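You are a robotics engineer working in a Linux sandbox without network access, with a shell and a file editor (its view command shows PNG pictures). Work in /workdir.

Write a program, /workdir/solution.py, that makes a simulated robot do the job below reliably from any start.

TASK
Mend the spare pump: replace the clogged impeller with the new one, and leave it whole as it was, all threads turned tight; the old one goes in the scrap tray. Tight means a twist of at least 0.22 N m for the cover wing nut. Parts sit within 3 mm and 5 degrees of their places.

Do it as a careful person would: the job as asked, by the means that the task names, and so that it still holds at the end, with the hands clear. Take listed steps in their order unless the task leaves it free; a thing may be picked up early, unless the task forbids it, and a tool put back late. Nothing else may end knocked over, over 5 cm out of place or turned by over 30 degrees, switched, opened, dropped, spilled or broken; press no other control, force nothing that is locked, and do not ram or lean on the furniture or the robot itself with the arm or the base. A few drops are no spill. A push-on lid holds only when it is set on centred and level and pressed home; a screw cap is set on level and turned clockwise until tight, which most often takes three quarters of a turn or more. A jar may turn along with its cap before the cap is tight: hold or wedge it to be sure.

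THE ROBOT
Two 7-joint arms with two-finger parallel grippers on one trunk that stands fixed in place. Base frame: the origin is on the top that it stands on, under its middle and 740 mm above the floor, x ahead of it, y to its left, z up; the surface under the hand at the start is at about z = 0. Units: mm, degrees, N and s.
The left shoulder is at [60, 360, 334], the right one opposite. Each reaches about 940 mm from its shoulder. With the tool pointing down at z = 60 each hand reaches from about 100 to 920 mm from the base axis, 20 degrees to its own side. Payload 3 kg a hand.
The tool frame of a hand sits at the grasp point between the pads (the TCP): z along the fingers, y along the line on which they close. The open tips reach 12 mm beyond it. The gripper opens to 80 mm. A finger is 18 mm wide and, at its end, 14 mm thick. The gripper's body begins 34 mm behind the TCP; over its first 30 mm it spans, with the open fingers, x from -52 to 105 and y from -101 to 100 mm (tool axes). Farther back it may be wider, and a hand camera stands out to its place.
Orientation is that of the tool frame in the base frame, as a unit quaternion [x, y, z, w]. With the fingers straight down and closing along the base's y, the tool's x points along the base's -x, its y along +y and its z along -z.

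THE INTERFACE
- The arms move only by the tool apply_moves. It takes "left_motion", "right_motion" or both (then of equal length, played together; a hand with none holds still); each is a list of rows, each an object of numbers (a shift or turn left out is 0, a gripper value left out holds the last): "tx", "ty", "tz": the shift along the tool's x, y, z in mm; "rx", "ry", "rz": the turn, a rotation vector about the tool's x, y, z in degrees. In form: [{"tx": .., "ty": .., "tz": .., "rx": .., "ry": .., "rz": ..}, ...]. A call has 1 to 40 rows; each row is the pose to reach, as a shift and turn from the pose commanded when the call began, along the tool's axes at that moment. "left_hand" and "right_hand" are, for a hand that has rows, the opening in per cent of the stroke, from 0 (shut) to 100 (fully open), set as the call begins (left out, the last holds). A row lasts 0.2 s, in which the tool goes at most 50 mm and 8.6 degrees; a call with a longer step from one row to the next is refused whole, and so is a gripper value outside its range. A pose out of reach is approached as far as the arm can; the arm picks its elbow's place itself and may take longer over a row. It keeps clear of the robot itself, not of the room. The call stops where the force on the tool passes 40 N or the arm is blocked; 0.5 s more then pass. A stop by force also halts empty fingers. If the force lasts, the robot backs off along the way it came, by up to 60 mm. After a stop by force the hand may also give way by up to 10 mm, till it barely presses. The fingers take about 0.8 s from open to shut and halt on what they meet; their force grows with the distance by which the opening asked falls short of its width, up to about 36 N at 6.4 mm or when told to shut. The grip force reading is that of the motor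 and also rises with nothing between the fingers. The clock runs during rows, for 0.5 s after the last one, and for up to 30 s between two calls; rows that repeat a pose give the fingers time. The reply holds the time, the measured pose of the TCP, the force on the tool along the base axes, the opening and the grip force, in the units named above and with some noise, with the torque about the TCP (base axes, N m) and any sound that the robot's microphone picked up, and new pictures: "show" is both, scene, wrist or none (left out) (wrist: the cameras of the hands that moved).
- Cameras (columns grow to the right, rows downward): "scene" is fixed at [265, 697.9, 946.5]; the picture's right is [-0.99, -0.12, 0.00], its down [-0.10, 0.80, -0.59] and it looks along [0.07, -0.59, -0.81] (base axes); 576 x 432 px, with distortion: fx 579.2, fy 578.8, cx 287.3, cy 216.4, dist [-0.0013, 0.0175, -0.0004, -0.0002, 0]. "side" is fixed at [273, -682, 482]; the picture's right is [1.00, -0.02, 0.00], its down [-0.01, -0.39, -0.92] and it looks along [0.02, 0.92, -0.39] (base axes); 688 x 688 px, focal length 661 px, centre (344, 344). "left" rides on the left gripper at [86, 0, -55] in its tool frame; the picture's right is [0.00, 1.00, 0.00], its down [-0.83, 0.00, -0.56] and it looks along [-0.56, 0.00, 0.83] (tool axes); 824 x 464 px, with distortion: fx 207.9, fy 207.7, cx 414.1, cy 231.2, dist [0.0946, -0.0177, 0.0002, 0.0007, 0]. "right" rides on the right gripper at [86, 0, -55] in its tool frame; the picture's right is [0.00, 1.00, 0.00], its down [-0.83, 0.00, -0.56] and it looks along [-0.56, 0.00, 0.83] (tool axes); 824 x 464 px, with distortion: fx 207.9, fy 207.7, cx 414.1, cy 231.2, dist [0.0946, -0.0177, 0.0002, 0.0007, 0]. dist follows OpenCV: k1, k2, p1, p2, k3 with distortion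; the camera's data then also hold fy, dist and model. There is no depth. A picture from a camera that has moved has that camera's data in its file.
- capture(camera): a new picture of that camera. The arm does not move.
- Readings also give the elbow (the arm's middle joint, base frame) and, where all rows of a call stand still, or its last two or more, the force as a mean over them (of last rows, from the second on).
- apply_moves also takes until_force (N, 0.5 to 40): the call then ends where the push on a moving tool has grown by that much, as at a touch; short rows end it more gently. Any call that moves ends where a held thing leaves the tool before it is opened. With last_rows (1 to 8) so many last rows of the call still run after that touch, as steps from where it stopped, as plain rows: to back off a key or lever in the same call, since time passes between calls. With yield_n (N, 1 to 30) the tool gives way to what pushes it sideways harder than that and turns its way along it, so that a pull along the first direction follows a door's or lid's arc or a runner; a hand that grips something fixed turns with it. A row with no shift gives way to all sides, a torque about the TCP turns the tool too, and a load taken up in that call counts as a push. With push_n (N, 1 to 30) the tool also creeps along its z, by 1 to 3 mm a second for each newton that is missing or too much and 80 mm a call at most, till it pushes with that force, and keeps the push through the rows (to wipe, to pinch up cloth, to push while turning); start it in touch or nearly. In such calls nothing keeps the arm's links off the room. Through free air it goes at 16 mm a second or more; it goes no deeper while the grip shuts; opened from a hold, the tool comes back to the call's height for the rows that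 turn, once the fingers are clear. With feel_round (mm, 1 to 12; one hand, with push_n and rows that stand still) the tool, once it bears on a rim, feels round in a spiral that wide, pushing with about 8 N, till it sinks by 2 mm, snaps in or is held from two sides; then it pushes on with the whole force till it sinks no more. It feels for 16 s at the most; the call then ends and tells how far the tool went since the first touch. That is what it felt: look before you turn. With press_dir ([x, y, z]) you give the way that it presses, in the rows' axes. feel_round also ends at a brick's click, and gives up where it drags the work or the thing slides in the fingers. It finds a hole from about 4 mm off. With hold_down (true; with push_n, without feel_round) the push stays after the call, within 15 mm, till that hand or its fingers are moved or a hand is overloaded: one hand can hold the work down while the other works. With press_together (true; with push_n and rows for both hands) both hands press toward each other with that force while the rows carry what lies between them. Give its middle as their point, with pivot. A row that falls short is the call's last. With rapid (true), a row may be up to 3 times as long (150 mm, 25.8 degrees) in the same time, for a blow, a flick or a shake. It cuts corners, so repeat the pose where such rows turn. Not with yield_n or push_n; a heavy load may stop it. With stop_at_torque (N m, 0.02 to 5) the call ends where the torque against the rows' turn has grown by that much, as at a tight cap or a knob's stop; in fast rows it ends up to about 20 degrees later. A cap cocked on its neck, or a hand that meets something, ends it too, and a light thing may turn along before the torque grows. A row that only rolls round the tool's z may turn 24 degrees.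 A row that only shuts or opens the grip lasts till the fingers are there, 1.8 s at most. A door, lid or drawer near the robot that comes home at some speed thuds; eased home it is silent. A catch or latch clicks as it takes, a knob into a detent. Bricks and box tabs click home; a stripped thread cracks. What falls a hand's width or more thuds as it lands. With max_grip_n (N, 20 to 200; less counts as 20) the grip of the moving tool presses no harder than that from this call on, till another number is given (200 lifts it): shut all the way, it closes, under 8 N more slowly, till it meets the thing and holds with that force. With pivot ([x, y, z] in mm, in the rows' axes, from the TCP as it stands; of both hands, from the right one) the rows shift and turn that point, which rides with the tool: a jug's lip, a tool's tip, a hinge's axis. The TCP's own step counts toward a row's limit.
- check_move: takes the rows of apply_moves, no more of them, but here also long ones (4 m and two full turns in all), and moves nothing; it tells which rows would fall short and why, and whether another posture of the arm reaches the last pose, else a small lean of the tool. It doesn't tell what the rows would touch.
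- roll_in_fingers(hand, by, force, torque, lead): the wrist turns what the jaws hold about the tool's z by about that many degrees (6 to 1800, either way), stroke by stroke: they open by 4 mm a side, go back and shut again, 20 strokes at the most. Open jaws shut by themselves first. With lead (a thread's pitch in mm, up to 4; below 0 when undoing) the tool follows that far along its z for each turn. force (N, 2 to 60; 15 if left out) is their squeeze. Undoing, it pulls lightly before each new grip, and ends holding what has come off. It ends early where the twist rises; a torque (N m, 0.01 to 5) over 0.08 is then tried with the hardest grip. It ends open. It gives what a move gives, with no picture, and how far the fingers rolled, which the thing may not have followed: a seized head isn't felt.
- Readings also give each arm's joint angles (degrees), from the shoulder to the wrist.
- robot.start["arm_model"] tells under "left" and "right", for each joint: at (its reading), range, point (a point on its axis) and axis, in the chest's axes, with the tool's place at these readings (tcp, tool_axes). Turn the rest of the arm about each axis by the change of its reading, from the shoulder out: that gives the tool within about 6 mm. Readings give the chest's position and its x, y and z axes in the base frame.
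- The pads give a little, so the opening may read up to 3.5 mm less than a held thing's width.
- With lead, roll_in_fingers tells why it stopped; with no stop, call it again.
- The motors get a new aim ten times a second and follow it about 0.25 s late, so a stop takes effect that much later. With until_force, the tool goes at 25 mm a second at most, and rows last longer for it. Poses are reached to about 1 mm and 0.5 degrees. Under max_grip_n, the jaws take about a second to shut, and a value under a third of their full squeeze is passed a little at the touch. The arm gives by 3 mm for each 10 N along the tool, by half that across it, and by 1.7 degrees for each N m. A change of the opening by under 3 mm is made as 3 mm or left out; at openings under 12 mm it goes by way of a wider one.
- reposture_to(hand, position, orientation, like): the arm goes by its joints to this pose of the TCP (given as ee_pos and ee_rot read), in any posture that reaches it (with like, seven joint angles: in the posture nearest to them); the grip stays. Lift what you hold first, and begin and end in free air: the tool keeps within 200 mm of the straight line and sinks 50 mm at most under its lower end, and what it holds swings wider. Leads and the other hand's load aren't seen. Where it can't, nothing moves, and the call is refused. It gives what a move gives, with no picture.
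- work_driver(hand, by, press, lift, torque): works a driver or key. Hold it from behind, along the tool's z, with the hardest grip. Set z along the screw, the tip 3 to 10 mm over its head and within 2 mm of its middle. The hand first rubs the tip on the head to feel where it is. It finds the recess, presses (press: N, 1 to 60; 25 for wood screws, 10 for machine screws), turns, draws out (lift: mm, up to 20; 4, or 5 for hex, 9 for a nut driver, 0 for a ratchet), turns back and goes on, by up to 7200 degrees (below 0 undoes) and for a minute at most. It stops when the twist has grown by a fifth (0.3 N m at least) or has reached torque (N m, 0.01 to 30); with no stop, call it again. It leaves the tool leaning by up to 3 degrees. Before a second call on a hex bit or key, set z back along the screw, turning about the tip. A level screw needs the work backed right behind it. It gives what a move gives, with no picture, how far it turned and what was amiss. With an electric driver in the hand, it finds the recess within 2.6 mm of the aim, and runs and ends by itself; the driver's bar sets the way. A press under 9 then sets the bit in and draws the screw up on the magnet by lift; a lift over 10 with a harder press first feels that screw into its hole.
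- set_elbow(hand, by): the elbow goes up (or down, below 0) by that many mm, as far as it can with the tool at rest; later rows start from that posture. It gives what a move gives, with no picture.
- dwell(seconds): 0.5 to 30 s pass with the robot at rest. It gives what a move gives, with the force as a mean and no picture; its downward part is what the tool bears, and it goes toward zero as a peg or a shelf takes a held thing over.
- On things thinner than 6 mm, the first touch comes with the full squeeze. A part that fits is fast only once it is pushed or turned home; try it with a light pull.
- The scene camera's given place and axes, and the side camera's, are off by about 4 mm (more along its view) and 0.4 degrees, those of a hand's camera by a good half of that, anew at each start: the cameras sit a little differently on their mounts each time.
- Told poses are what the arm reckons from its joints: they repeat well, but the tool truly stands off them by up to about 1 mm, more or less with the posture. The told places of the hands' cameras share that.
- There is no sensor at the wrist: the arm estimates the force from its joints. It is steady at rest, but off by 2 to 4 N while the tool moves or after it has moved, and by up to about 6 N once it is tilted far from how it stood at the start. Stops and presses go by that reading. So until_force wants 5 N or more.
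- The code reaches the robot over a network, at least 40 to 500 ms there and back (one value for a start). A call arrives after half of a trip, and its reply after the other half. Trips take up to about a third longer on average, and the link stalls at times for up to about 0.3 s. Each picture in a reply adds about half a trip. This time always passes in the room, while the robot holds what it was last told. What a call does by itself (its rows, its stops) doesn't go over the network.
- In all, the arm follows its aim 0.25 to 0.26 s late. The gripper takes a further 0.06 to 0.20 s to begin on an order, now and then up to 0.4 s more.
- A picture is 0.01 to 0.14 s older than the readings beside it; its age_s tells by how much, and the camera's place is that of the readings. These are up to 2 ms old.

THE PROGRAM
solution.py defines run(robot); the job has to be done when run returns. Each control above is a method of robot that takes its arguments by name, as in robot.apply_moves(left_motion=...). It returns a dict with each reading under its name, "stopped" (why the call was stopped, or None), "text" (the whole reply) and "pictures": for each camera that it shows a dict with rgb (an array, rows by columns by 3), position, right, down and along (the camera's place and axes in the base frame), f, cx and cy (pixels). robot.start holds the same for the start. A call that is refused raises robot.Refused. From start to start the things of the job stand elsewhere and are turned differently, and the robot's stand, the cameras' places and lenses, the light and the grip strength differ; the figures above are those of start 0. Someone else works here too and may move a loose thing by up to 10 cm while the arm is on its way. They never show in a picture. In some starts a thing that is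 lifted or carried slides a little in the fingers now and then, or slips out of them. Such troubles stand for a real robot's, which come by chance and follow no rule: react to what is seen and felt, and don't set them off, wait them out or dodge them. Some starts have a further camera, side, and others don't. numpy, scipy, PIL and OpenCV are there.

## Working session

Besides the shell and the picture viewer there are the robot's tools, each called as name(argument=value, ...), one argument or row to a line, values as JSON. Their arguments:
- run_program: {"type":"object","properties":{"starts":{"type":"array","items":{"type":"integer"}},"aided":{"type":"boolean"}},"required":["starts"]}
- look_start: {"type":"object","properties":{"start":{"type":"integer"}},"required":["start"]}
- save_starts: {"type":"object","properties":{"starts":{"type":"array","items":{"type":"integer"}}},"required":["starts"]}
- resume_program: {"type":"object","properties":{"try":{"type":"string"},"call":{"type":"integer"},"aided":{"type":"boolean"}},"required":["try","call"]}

Start 0 reads:
time_s: 0.0
left_ee_pos: [460.9, 498.0, 406.7]
left_ee_rot: [0.001, 1.0, 0.0, 0.001]
left_force: [0.1, 0.1, 0.1]
left_moment: [0.0, 0.01, 0.0]
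left_finger_gap: 80.0
left_gripper_force: 0.0
left_joint angles: [-17.5, -24.3, -1.3, 132.6, -0.6, 71.6, -18.6]
left_elbow: [7.1, 345.0, 656.1]
right_ee_pos: [563.3, -10.7, 382.0]
right_ee_rot: [0.0, 1.0, 0.0, 0.0]
right_force: [0.0, -0.1, 0.2]
right_moment: [0.0, 0.0, 0.0]
right_finger_gap: 80.0
right_gripper_force: 0.1
right_joint angles: [30.2, 9.7, 4.9, 98.7, -0.9, 71.6, 35.3]
right_elbow: [172.0, -285.8, 632.1]
chest position: [-0.1, -0.1, 333.9]
chest axes: [[1.0, 0.0, 0.0], [0.0, 1.0, 0.0], [0.0, 0.0, 1.0]]
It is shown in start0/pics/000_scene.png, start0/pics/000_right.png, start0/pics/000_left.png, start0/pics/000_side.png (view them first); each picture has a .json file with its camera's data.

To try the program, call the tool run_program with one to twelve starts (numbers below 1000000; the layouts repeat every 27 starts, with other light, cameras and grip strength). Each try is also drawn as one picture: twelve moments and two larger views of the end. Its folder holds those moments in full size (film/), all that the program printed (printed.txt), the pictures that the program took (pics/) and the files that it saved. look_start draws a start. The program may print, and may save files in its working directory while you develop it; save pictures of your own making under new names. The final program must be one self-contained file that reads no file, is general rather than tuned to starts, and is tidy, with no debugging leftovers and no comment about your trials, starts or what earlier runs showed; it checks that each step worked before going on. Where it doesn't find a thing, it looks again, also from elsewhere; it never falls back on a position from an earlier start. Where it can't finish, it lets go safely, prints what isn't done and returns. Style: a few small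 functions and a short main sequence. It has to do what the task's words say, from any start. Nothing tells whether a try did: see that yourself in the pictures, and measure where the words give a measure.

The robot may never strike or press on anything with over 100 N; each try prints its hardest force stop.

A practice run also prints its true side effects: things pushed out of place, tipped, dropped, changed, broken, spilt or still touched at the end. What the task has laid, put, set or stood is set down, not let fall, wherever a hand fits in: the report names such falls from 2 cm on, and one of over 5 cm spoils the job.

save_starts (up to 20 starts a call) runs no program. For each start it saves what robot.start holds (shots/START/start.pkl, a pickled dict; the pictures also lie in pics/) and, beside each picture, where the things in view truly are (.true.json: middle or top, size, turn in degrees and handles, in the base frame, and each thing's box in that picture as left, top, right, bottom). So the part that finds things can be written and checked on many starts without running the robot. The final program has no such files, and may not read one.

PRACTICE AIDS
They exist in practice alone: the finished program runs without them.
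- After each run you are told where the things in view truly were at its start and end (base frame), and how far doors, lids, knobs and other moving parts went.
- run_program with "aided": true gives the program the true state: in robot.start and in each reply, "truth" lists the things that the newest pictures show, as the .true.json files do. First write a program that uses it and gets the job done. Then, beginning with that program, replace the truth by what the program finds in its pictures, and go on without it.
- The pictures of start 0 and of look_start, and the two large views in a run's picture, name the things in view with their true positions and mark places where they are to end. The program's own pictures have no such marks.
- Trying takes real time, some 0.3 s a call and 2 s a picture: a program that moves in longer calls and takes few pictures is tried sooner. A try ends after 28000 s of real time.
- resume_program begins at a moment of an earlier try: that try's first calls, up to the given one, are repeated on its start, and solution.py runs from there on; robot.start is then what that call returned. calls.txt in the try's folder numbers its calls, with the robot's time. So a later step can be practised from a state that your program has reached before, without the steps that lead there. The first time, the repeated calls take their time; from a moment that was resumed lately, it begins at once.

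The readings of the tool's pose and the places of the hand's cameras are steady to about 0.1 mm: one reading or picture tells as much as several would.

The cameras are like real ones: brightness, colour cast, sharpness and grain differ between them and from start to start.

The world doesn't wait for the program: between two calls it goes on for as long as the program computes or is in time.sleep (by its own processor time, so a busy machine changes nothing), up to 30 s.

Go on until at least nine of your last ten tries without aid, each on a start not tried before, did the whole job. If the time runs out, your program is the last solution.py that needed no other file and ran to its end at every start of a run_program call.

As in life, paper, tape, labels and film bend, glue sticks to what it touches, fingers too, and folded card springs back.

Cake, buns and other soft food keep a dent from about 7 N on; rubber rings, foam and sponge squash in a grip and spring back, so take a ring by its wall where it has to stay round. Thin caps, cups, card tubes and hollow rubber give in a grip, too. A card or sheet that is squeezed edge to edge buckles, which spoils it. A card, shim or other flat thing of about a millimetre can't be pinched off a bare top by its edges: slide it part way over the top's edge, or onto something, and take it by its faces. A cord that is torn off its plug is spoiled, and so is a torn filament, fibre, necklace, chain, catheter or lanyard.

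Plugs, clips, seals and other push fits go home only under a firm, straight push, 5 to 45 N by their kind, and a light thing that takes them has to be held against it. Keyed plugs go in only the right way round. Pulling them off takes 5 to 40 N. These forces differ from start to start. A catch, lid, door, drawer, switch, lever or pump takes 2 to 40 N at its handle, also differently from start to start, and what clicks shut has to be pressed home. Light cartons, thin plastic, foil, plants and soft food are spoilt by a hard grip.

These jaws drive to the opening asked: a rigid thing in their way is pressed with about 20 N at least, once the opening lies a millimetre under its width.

```bash
cd /workdir; ls -laR . | head -50; cat start0/pics/*.json; nproc; free -g; python3 -V; pip list 2>/dev/null
```

```text
.:
total 16
drwxr-xr-x  4 agent agent 4096 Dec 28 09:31 .
drwxr-xr-x 22 root  root  4096 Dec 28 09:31 ..
drwxr-xr-x  2 agent agent 4096 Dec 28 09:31 pics
drwxr-xr-x  3 agent agent 4096 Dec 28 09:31 start0

./pics:
total 8
drwxr-xr-x 2 agent agent 4096 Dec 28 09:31 .
drwxr-xr-x 4 agent agent 4096 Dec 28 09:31 ..

./start0:
total 12
drwxr-xr-x 3 agent agent 4096 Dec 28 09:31 .
drwxr-xr-x 4 agent agent 4096 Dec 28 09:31 ..
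drwxr-xr-x 2 agent agent 4096 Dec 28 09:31 pics

./start0/pics:
total 1812
drwxr-xr-x 2 agent agent   4096 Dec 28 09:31 .
drwxr-xr-x 3 agent agent   4096 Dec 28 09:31 ..
-rw-r--r-- 1 agent agent    267 Jan  1  1970 000_left.json
-rw-r--r-- 1 agent agent 463243 Jan  1  1970 000_left.png
-rw-r--r-- 1 agent agent    269 Jan  1  1970 000_right.json
-rw-r--r-- 1 agent agent 433705 Jan  1  1970 000_right.png
-rw-r--r-- 1 agent agent    273 Jan  1  1970 000_scene.json
-rw-r--r-- 1 agent agent 295013 Jan  1  1970 000_scene.png
-rw-r--r-- 1 agent agent    194 Jan  1  1970 000_side.json
-rw-r--r-- 1 agent agent 628312 Jan  1  1970 000_side.png
{"position": [374.8, 498.9, 461.5], "right": [0.0012, 1.0, 0.0], "down": [0.8255, -0.001, 0.5645], "along": [0.5645, -0.0006, -0.8255], "f": 207.9, "cx": 414.1, "cy": 231.2, "fy": 207.7, "dist": [0.0946, -0.0177, 0.0002, 0.0007, 0], "model": "radial", "age_s": 0.105}{"position": [477.5, -11.1, 437.5], "right": [-0.0, 1.0, -0.0006], "down": [0.8263, 0.0003, 0.5633], "along": [0.5633, -0.0005, -0.8263], "f": 207.9, "cx": 414.1, "cy": 231.2, "fy": 207.7, "dist": [0.0946, -0.0177, 0.0002, 0.0007, 0], "model": "radial", "age_s": 0.125}{"position": [265.0, 697.9, 946.5], "right": [-0.9923, -0.1241, 0.0], "down": [-0.1, 0.7994, -0.5925], "along": [0.0735, -0.5879, -0.8056], "f": 579.2, "cx": 287.3, "cy": 216.4, "fy": 578.8, "dist": [-0.0013, 0.0175, -0.0004, -0.0002, 0], "model": "radial", "age_s": 0.103}{"position": [273.0, -682.0, 482.0], "right": [0.9997, -0.0227, 0.0], "down": [-0.0089, -0.39, -0.9208], "along": [0.0209, 0.9205, -0.3901], "f": 660.8, "cx": 344.0, "cy": 344.0, "age_s": 0.101}2
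               total        used        free      shared  buff/cache   available
Mem:               3           0           3           0           0           3
Swap:              0           0           0
Python 3.13.15
```

View /workdir/start0/pics/000_scene.png

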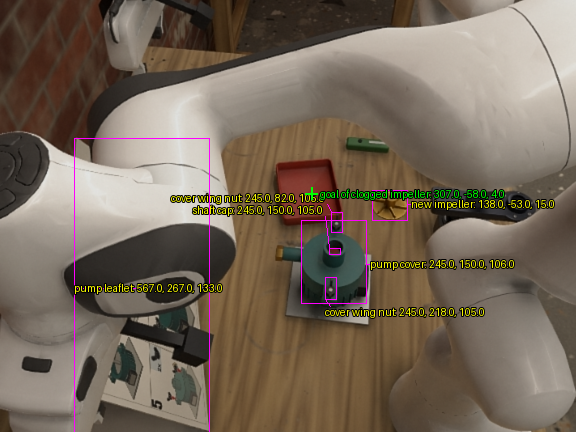

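View /workdir/start0/pics/000_right.png

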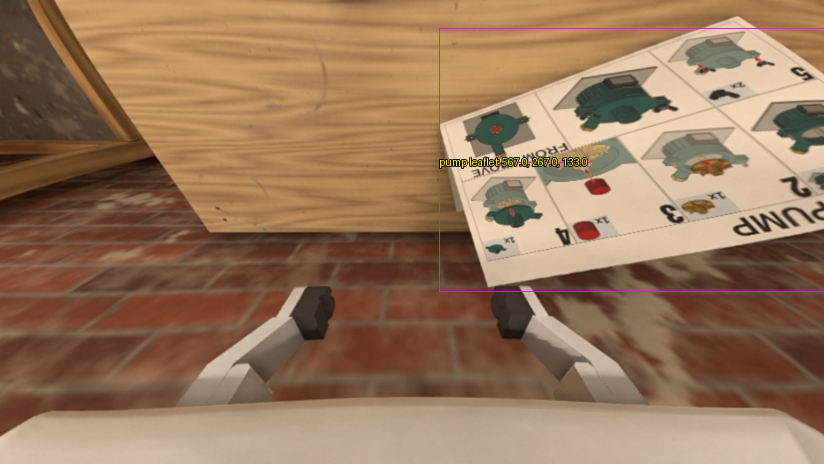

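View /workdir/start0/pics/000_left.png

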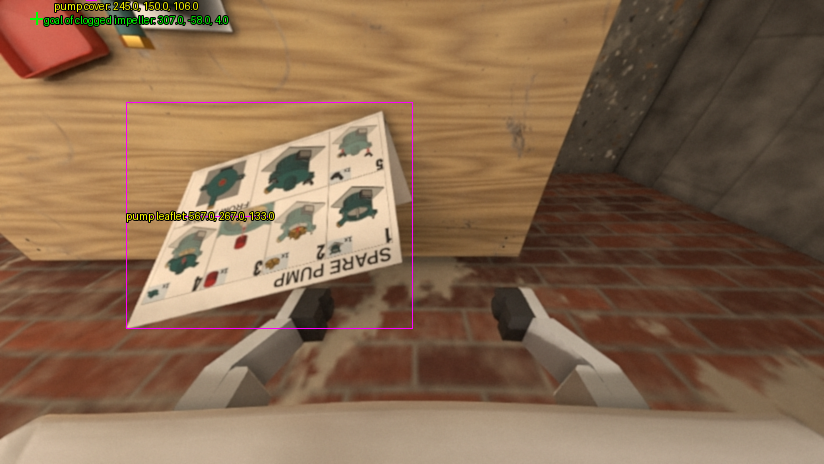

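View /workdir/start0/pics/000_side.png

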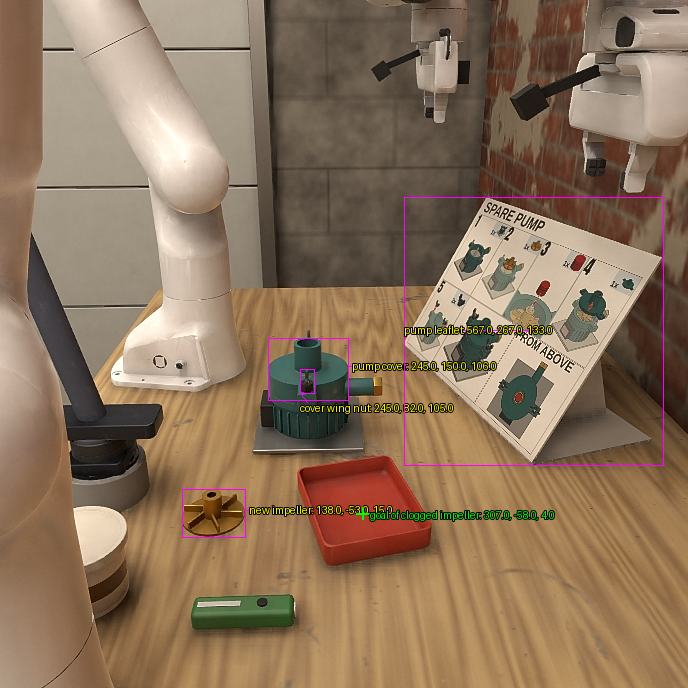

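save_starts(
  starts=[0,1,2,3,4,5,6,7,8,9,10,11,12,13,14,15,16,17,18,19],
)

```text
shots/0: start.pkl, pics/000_scene.true.json, pics/000_right.true.json, pics/000_left.true.json, pics/000_side.true.json
shots/1: start.pkl, pics/000_scene.true.json, pics/000_right.true.json, pics/000_left.true.json, pics/000_side.true.json
shots/2: start.pkl, pics/000_scene.true.json, pics/000_right.true.json, pics/000_left.true.json, pics/000_side.true.json
shots/3: start.pkl, pics/000_scene.true.json, pics/000_right.true.json, pics/000_left.true.json, pics/000_side.true.json
shots/4: start.pkl, pics/000_scene.true.json, pics/000_right.true.json, pics/000_left.true.json, pics/000_side.true.json
shots/5: start.pkl, pics/000_scene.true.json, pics/000_right.true.json, pics/000_left.true.json, pics/000_side.true.json
shots/6: start.pkl, pics/000_scene.true.json, pics/000_right.true.json, pics/000_left.true.json, pics/000_side.true.json
shots/7: start.pkl, pics/000_scene.true.json, pics/000_right.true.json, pics/000_left.true.json, pics/000_side.true.json
shots/8: start.pkl, pics/000_scene.true.json, pics/000_right.true.json, pics/000_left.true.json, pics/000_side.true.json
shots/9: start.pkl, pics/000_scene.true.json, pics/000_right.true.json, pics/000_left.true.json, pics/000_side.true.json
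shots/10: start.pkl, pics/000_scene.true.json, pics/000_right.true.json, pics/000_left.true.json, pics/000_side.true.json
shots/11: start.pkl, pics/000_scene.true.json, pics/000_right.true.json, pics/000_left.true.json, pics/000_side.true.json
shots/12: start.pkl, pics/000_scene.true.json, pics/000_right.true.json, pics/000_left.true.json, pics/000_side.true.json
shots/13: start.pkl, pics/000_scene.true.json, pics/000_right.true.json, pics/000_left.true.json, pics/000_side.true.json
shots/14: start.pkl, pics/000_scene.true.json, pics/000_right.true.json, pics/000_left.true.json, pics/000_side.true.json
shots/15: start.pkl, pics/000_scene.true.json, pics/000_right.true.json, pics/000_left.true.json, pics/000_side.true.json
shots/16: start.pkl, pics/000_scene.true.json, pics/000_right.true.json, pics/000_left.true.json, pics/000_side.true.json
shots/17: start.pkl, pics/000_scene.true.json, pics/000_right.true.json, pics/000_left.true.json, pics/000_side.true.json
shots/18: start.pkl, pics/000_scene.true.json, pics/000_right.true.json, pics/000_left.true.json, pics/000_side.true.json
shots/19: start.pkl, pics/000_scene.true.json, pics/000_right.true.json, pics/000_left.true.json, pics/000_side.true.json
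```

```bash
cd /workdir; ls -R shots | head -40; cat shots/0/pics/*.true.json; python3 -c "
import numpy, scipy, cv2, PIL; print(numpy.__version__, scipy.__version__, cv2.__version__, PIL.__version__)
import matplotlib"
```

```text
shots:
0
1
10
11
12
13
14
15
16
17
18
19
2
3
4
5
6
7
8
9

shots/0:
pics
start.pkl

shots/0/pics:
000_left.json
000_left.png
000_left.true.json
000_right.json
000_right.png
000_right.true.json
000_scene.json
000_scene.png
000_scene.true.json
000_side.json
000_side.png
000_side.true.json

{"time_s": 0.0, "things": [{"name": "new impeller", "centre": [138.0, -53.0, 15.0], "size": [72.0, 69.0, 30.0], "yaw": -27.0, "tilt": 0, "foot_top_z": [0.0, 30.0]}, {"name": "pump cover", "centre": [245.0, 150.0, 106.0], "size": [164.0, 112.0, 51.0], "yaw": -90.0, "tilt": 0, "foot_top_z": [80.0, 131.0], "box": [54, -33, 138, -2]}, {"name": "shaft cap", "centre": [245.0, 150.0, 105.0], "size": [21.0, 21.0, 16.0], "yaw": -90.0, "tilt": 0, "foot_top_z": [97.0, 113.0]}, {"name": "cover wing nut", "centre": [245.0, 218.0, 105.0], "size": [39.0, 17.0, 23.0], "yaw": -90.0, "tilt": 0, "foot_top_z": [94.0, 116.0]}, {"name": "cover wing nut", "centre": [245.0, 82.0, 105.0], "size": [39.0, 17.0, 23.0], "yaw": -90.0, "tilt": 0, "foot_top_z": [94.0, 116.0]}, {"name": "scrap", "top": [307.0, -58.0, 4.0], "size": [144.0, 114.0], "yaw": -76.0}, {"name": "pump leaflet", "centre": [567.0, 267.0, 133.0], "size": [420.0, 193.0, 265.0], "yaw": -73.0, "tilt": 0, "foot_top_z": [0.0, 265.0], "box": [126, 102, 412, 328]}]}{"time_s": 0.0, "things": [{"name": "new impeller", "centre": [138.0, -53.0, 15.0], "size": [72.0, 69.0, 30.0], "yaw": -27.0, "tilt": 0, "foot_top_z": [0.0, 30.0]}, {"name": "pump cover", "centre": [245.0, 150.0, 106.0], "size": [164.0, 112.0, 51.0], "yaw": -90.0, "tilt":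 0, "foot_top_z": [80.0, 131.0]}, {"name": "shaft cap", "centre": [245.0, 150.0, 105.0], "size": [21.0, 21.0, 16.0], "yaw": -90.0, "tilt": 0, "foot_top_z": [97.0, 113.0]}, {"name": "cover wing nut", "centre": [245.0, 218.0, 105.0], "size": [39.0, 17.0, 23.0], "yaw": -90.0, "tilt": 0, "foot_top_z": [94.0, 116.0]}, {"name": "cover wing nut", "centre": [245.0, 82.0, 105.0], "size": [39.0, 17.0, 23.0], "yaw": -90.0, "tilt": 0, "foot_top_z": [94.0, 116.0]}, {"name": "scrap", "top": [307.0, -58.0, 4.0], "size": [144.0, 114.0], "yaw": -76.0}, {"name": "pump leaflet", "centre": [567.0, 267.0, 133.0], "size": [420.0, 193.0, 265.0], "yaw": -73.0, "tilt": 0, "foot_top_z": [0.0, 265.0], "box": [439, 28, 873, 291]}]}{"time_s": 0.0, "things": [{"name": "new impeller", "centre": [138.0, -53.0, 15.0], "size": [72.0, 69.0, 30.0], "yaw": -27.0, "tilt": 0, "foot_top_z": [0.0, 30.0], "box": [372, 190, 407, 220]}, {"name": "pump cover", "centre": [245.0, 150.0, 106.0], "size": [164.0, 112.0, 51.0], "yaw": -90.0, "tilt": 0, "foot_top_z": [80.0, 131.0], "box": [301, 220, 366, 303]}, {"name": "shaft cap", "centre": [245.0, 150.0, 105.0], "size": [21.0, 21.0, 16.0], "yaw": -90.0, "tilt": 0, "foot_top_z": [97.0, 113.0], "box": [329, 248, 340, 254]}, {"name": "cover wing nut", "centre": [245.0, 218.0, 105.0], "size": [39.0, 17.0, 23.0], "yaw": -90.0, "tilt": 0, "foot_top_z": [94.0, 116.0], "box": [325, 277, 336, 299]}, {"name": "cover wing nut", "centre": [245.0, 82.0, 105.0], "size": [39.0, 17.0, 23.0], "yaw": -90.0, "tilt": 0, "foot_top_z": [94.0, 116.0], "box": [331, 212, 342, 232]}, {"name": "scrap", "top": [307.0, -58.0, 4.0], "size": [144.0, 114.0], "yaw": -76.0}, {"name": "pump leaflet", "centre": [567.0, 267.0, 133.0], "size": [420.0, 193.0, 265.0], "yaw": -73.0, "tilt": 0, "foot_top_z": [0.0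, 265.0], "box": [74, 138, 209, 436]}]}{"time_s": 0.0, "things": [{"name": "new impeller", "centre": [138.0, -53.0, 15.0], "size": [72.0, 69.0, 30.0], "yaw": -27.0, "tilt": 0, "foot_top_z": [0.0, 30.0], "box": [182, 489, 245, 537]}, {"name": "pump cover", "centre": [245.0, 150.0, 106.0], "size": [164.0, 112.0, 51.0], "yaw": -90.0, "tilt": 0, "foot_top_z": [80.0, 131.0], "box": [268, 338, 348, 400]}, {"name": "shaft cap", "centre": [245.0, 150.0, 105.0], "size": [21.0, 21.0, 16.0], "yaw": -90.0, "tilt": 0, "foot_top_z": [97.0, 113.0]}, {"name": "cover wing nut", "centre": [245.0, 218.0, 105.0], "size": [39.0, 17.0, 23.0], "yaw": -90.0, "tilt": 0, "foot_top_z": [94.0, 116.0]}, {"name": "cover wing nut", "centre": [245.0, 82.0, 105.0], "size": [39.0, 17.0, 23.0], "yaw": -90.0, "tilt": 0, "foot_top_z": [94.0, 116.0], "box": [300, 369, 314, 393]}, {"name": "scrap", "top": [307.0, -58.0, 4.0], "size": [144.0, 114.0], "yaw": -76.0}, {"name": "pump leaflet", "centre": [567.0, 267.0, 133.0], "size": [420.0, 193.0, 265.0], "yaw": -73.0, "tilt": 0, "foot_top_z": [0.0, 265.0], "box": [404, 197, 663, 465]}]}2.3.5 1.16.1 4.12.0 12.3.0Traceback (most recent call last):
  File "<string>", line 3, in <module>
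    import matplotlib
ModuleNotFoundError: No module named 'matplotlib'
```

save_starts(
  starts=[20,21,22,23,24,25,26,27,28,29,30,31,32,33,34,35,36,37,38,39],
)

```text
shots/20: start.pkl, pics/000_scene.true.json, pics/000_right.true.json, pics/000_left.true.json, pics/000_side.true.json
shots/21: start.pkl, pics/000_scene.true.json, pics/000_right.true.json, pics/000_left.true.json, pics/000_side.true.json
shots/22: start.pkl, pics/000_scene.true.json, pics/000_right.true.json, pics/000_left.true.json, pics/000_side.true.json
shots/23: start.pkl, pics/000_scene.true.json, pics/000_right.true.json, pics/000_left.true.json, pics/000_side.true.json
shots/24: start.pkl, pics/000_scene.true.json, pics/000_right.true.json, pics/000_left.true.json, pics/000_side.true.json
shots/25: start.pkl, pics/000_scene.true.json, pics/000_right.true.json, pics/000_left.true.json, pics/000_side.true.json
shots/26: start.pkl, pics/000_scene.true.json, pics/000_right.true.json, pics/000_left.true.json, pics/000_side.true.json
shots/27: start.pkl, pics/000_scene.true.json, pics/000_right.true.json, pics/000_left.true.json, pics/000_side.true.json
shots/28: start.pkl, pics/000_scene.true.json, pics/000_right.true.json, pics/000_left.true.json, pics/000_side.true.json
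shots/29: start.pkl, pics/000_scene.true.json, pics/000_right.true.json, pics/000_left.true.json, pics/000_side.true.json
shots/30: start.pkl, pics/000_scene.true.json, pics/000_right.true.json, pics/000_left.true.json, pics/000_side.true.json
shots/31: start.pkl, pics/000_scene.true.json, pics/000_right.true.json, pics/000_left.true.json, pics/000_side.true.json
shots/32: start.pkl, pics/000_scene.true.json, pics/000_right.true.json, pics/000_left.true.json, pics/000_side.true.json
shots/33: start.pkl, pics/000_scene.true.json, pics/000_right.true.json, pics/000_left.true.json, pics/000_side.true.json
shots/34: start.pkl, pics/000_scene.true.json, pics/000_right.true.json, pics/000_left.true.json, pics/000_side.true.json
shots/35: start.pkl, pics/000_scene.true.json, pics/000_right.true.json, pics/000_left.true.json, pics/000_side.true.json
shots/36: start.pkl, pics/000_scene.true.json, pics/000_right.true.json, pics/000_left.true.json, pics/000_side.true.json
shots/37: start.pkl, pics/000_scene.true.json, pics/000_right.true.json, pics/000_left.true.json, pics/000_side.true.json
shots/38: start.pkl, pics/000_scene.true.json, pics/000_right.true.json, pics/000_left.true.json, pics/000_side.true.json
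shots/39: start.pkl, pics/000_scene.true.json, pics/000_right.true.json, pics/000_left.true.json, pics/000_side.true.json
```

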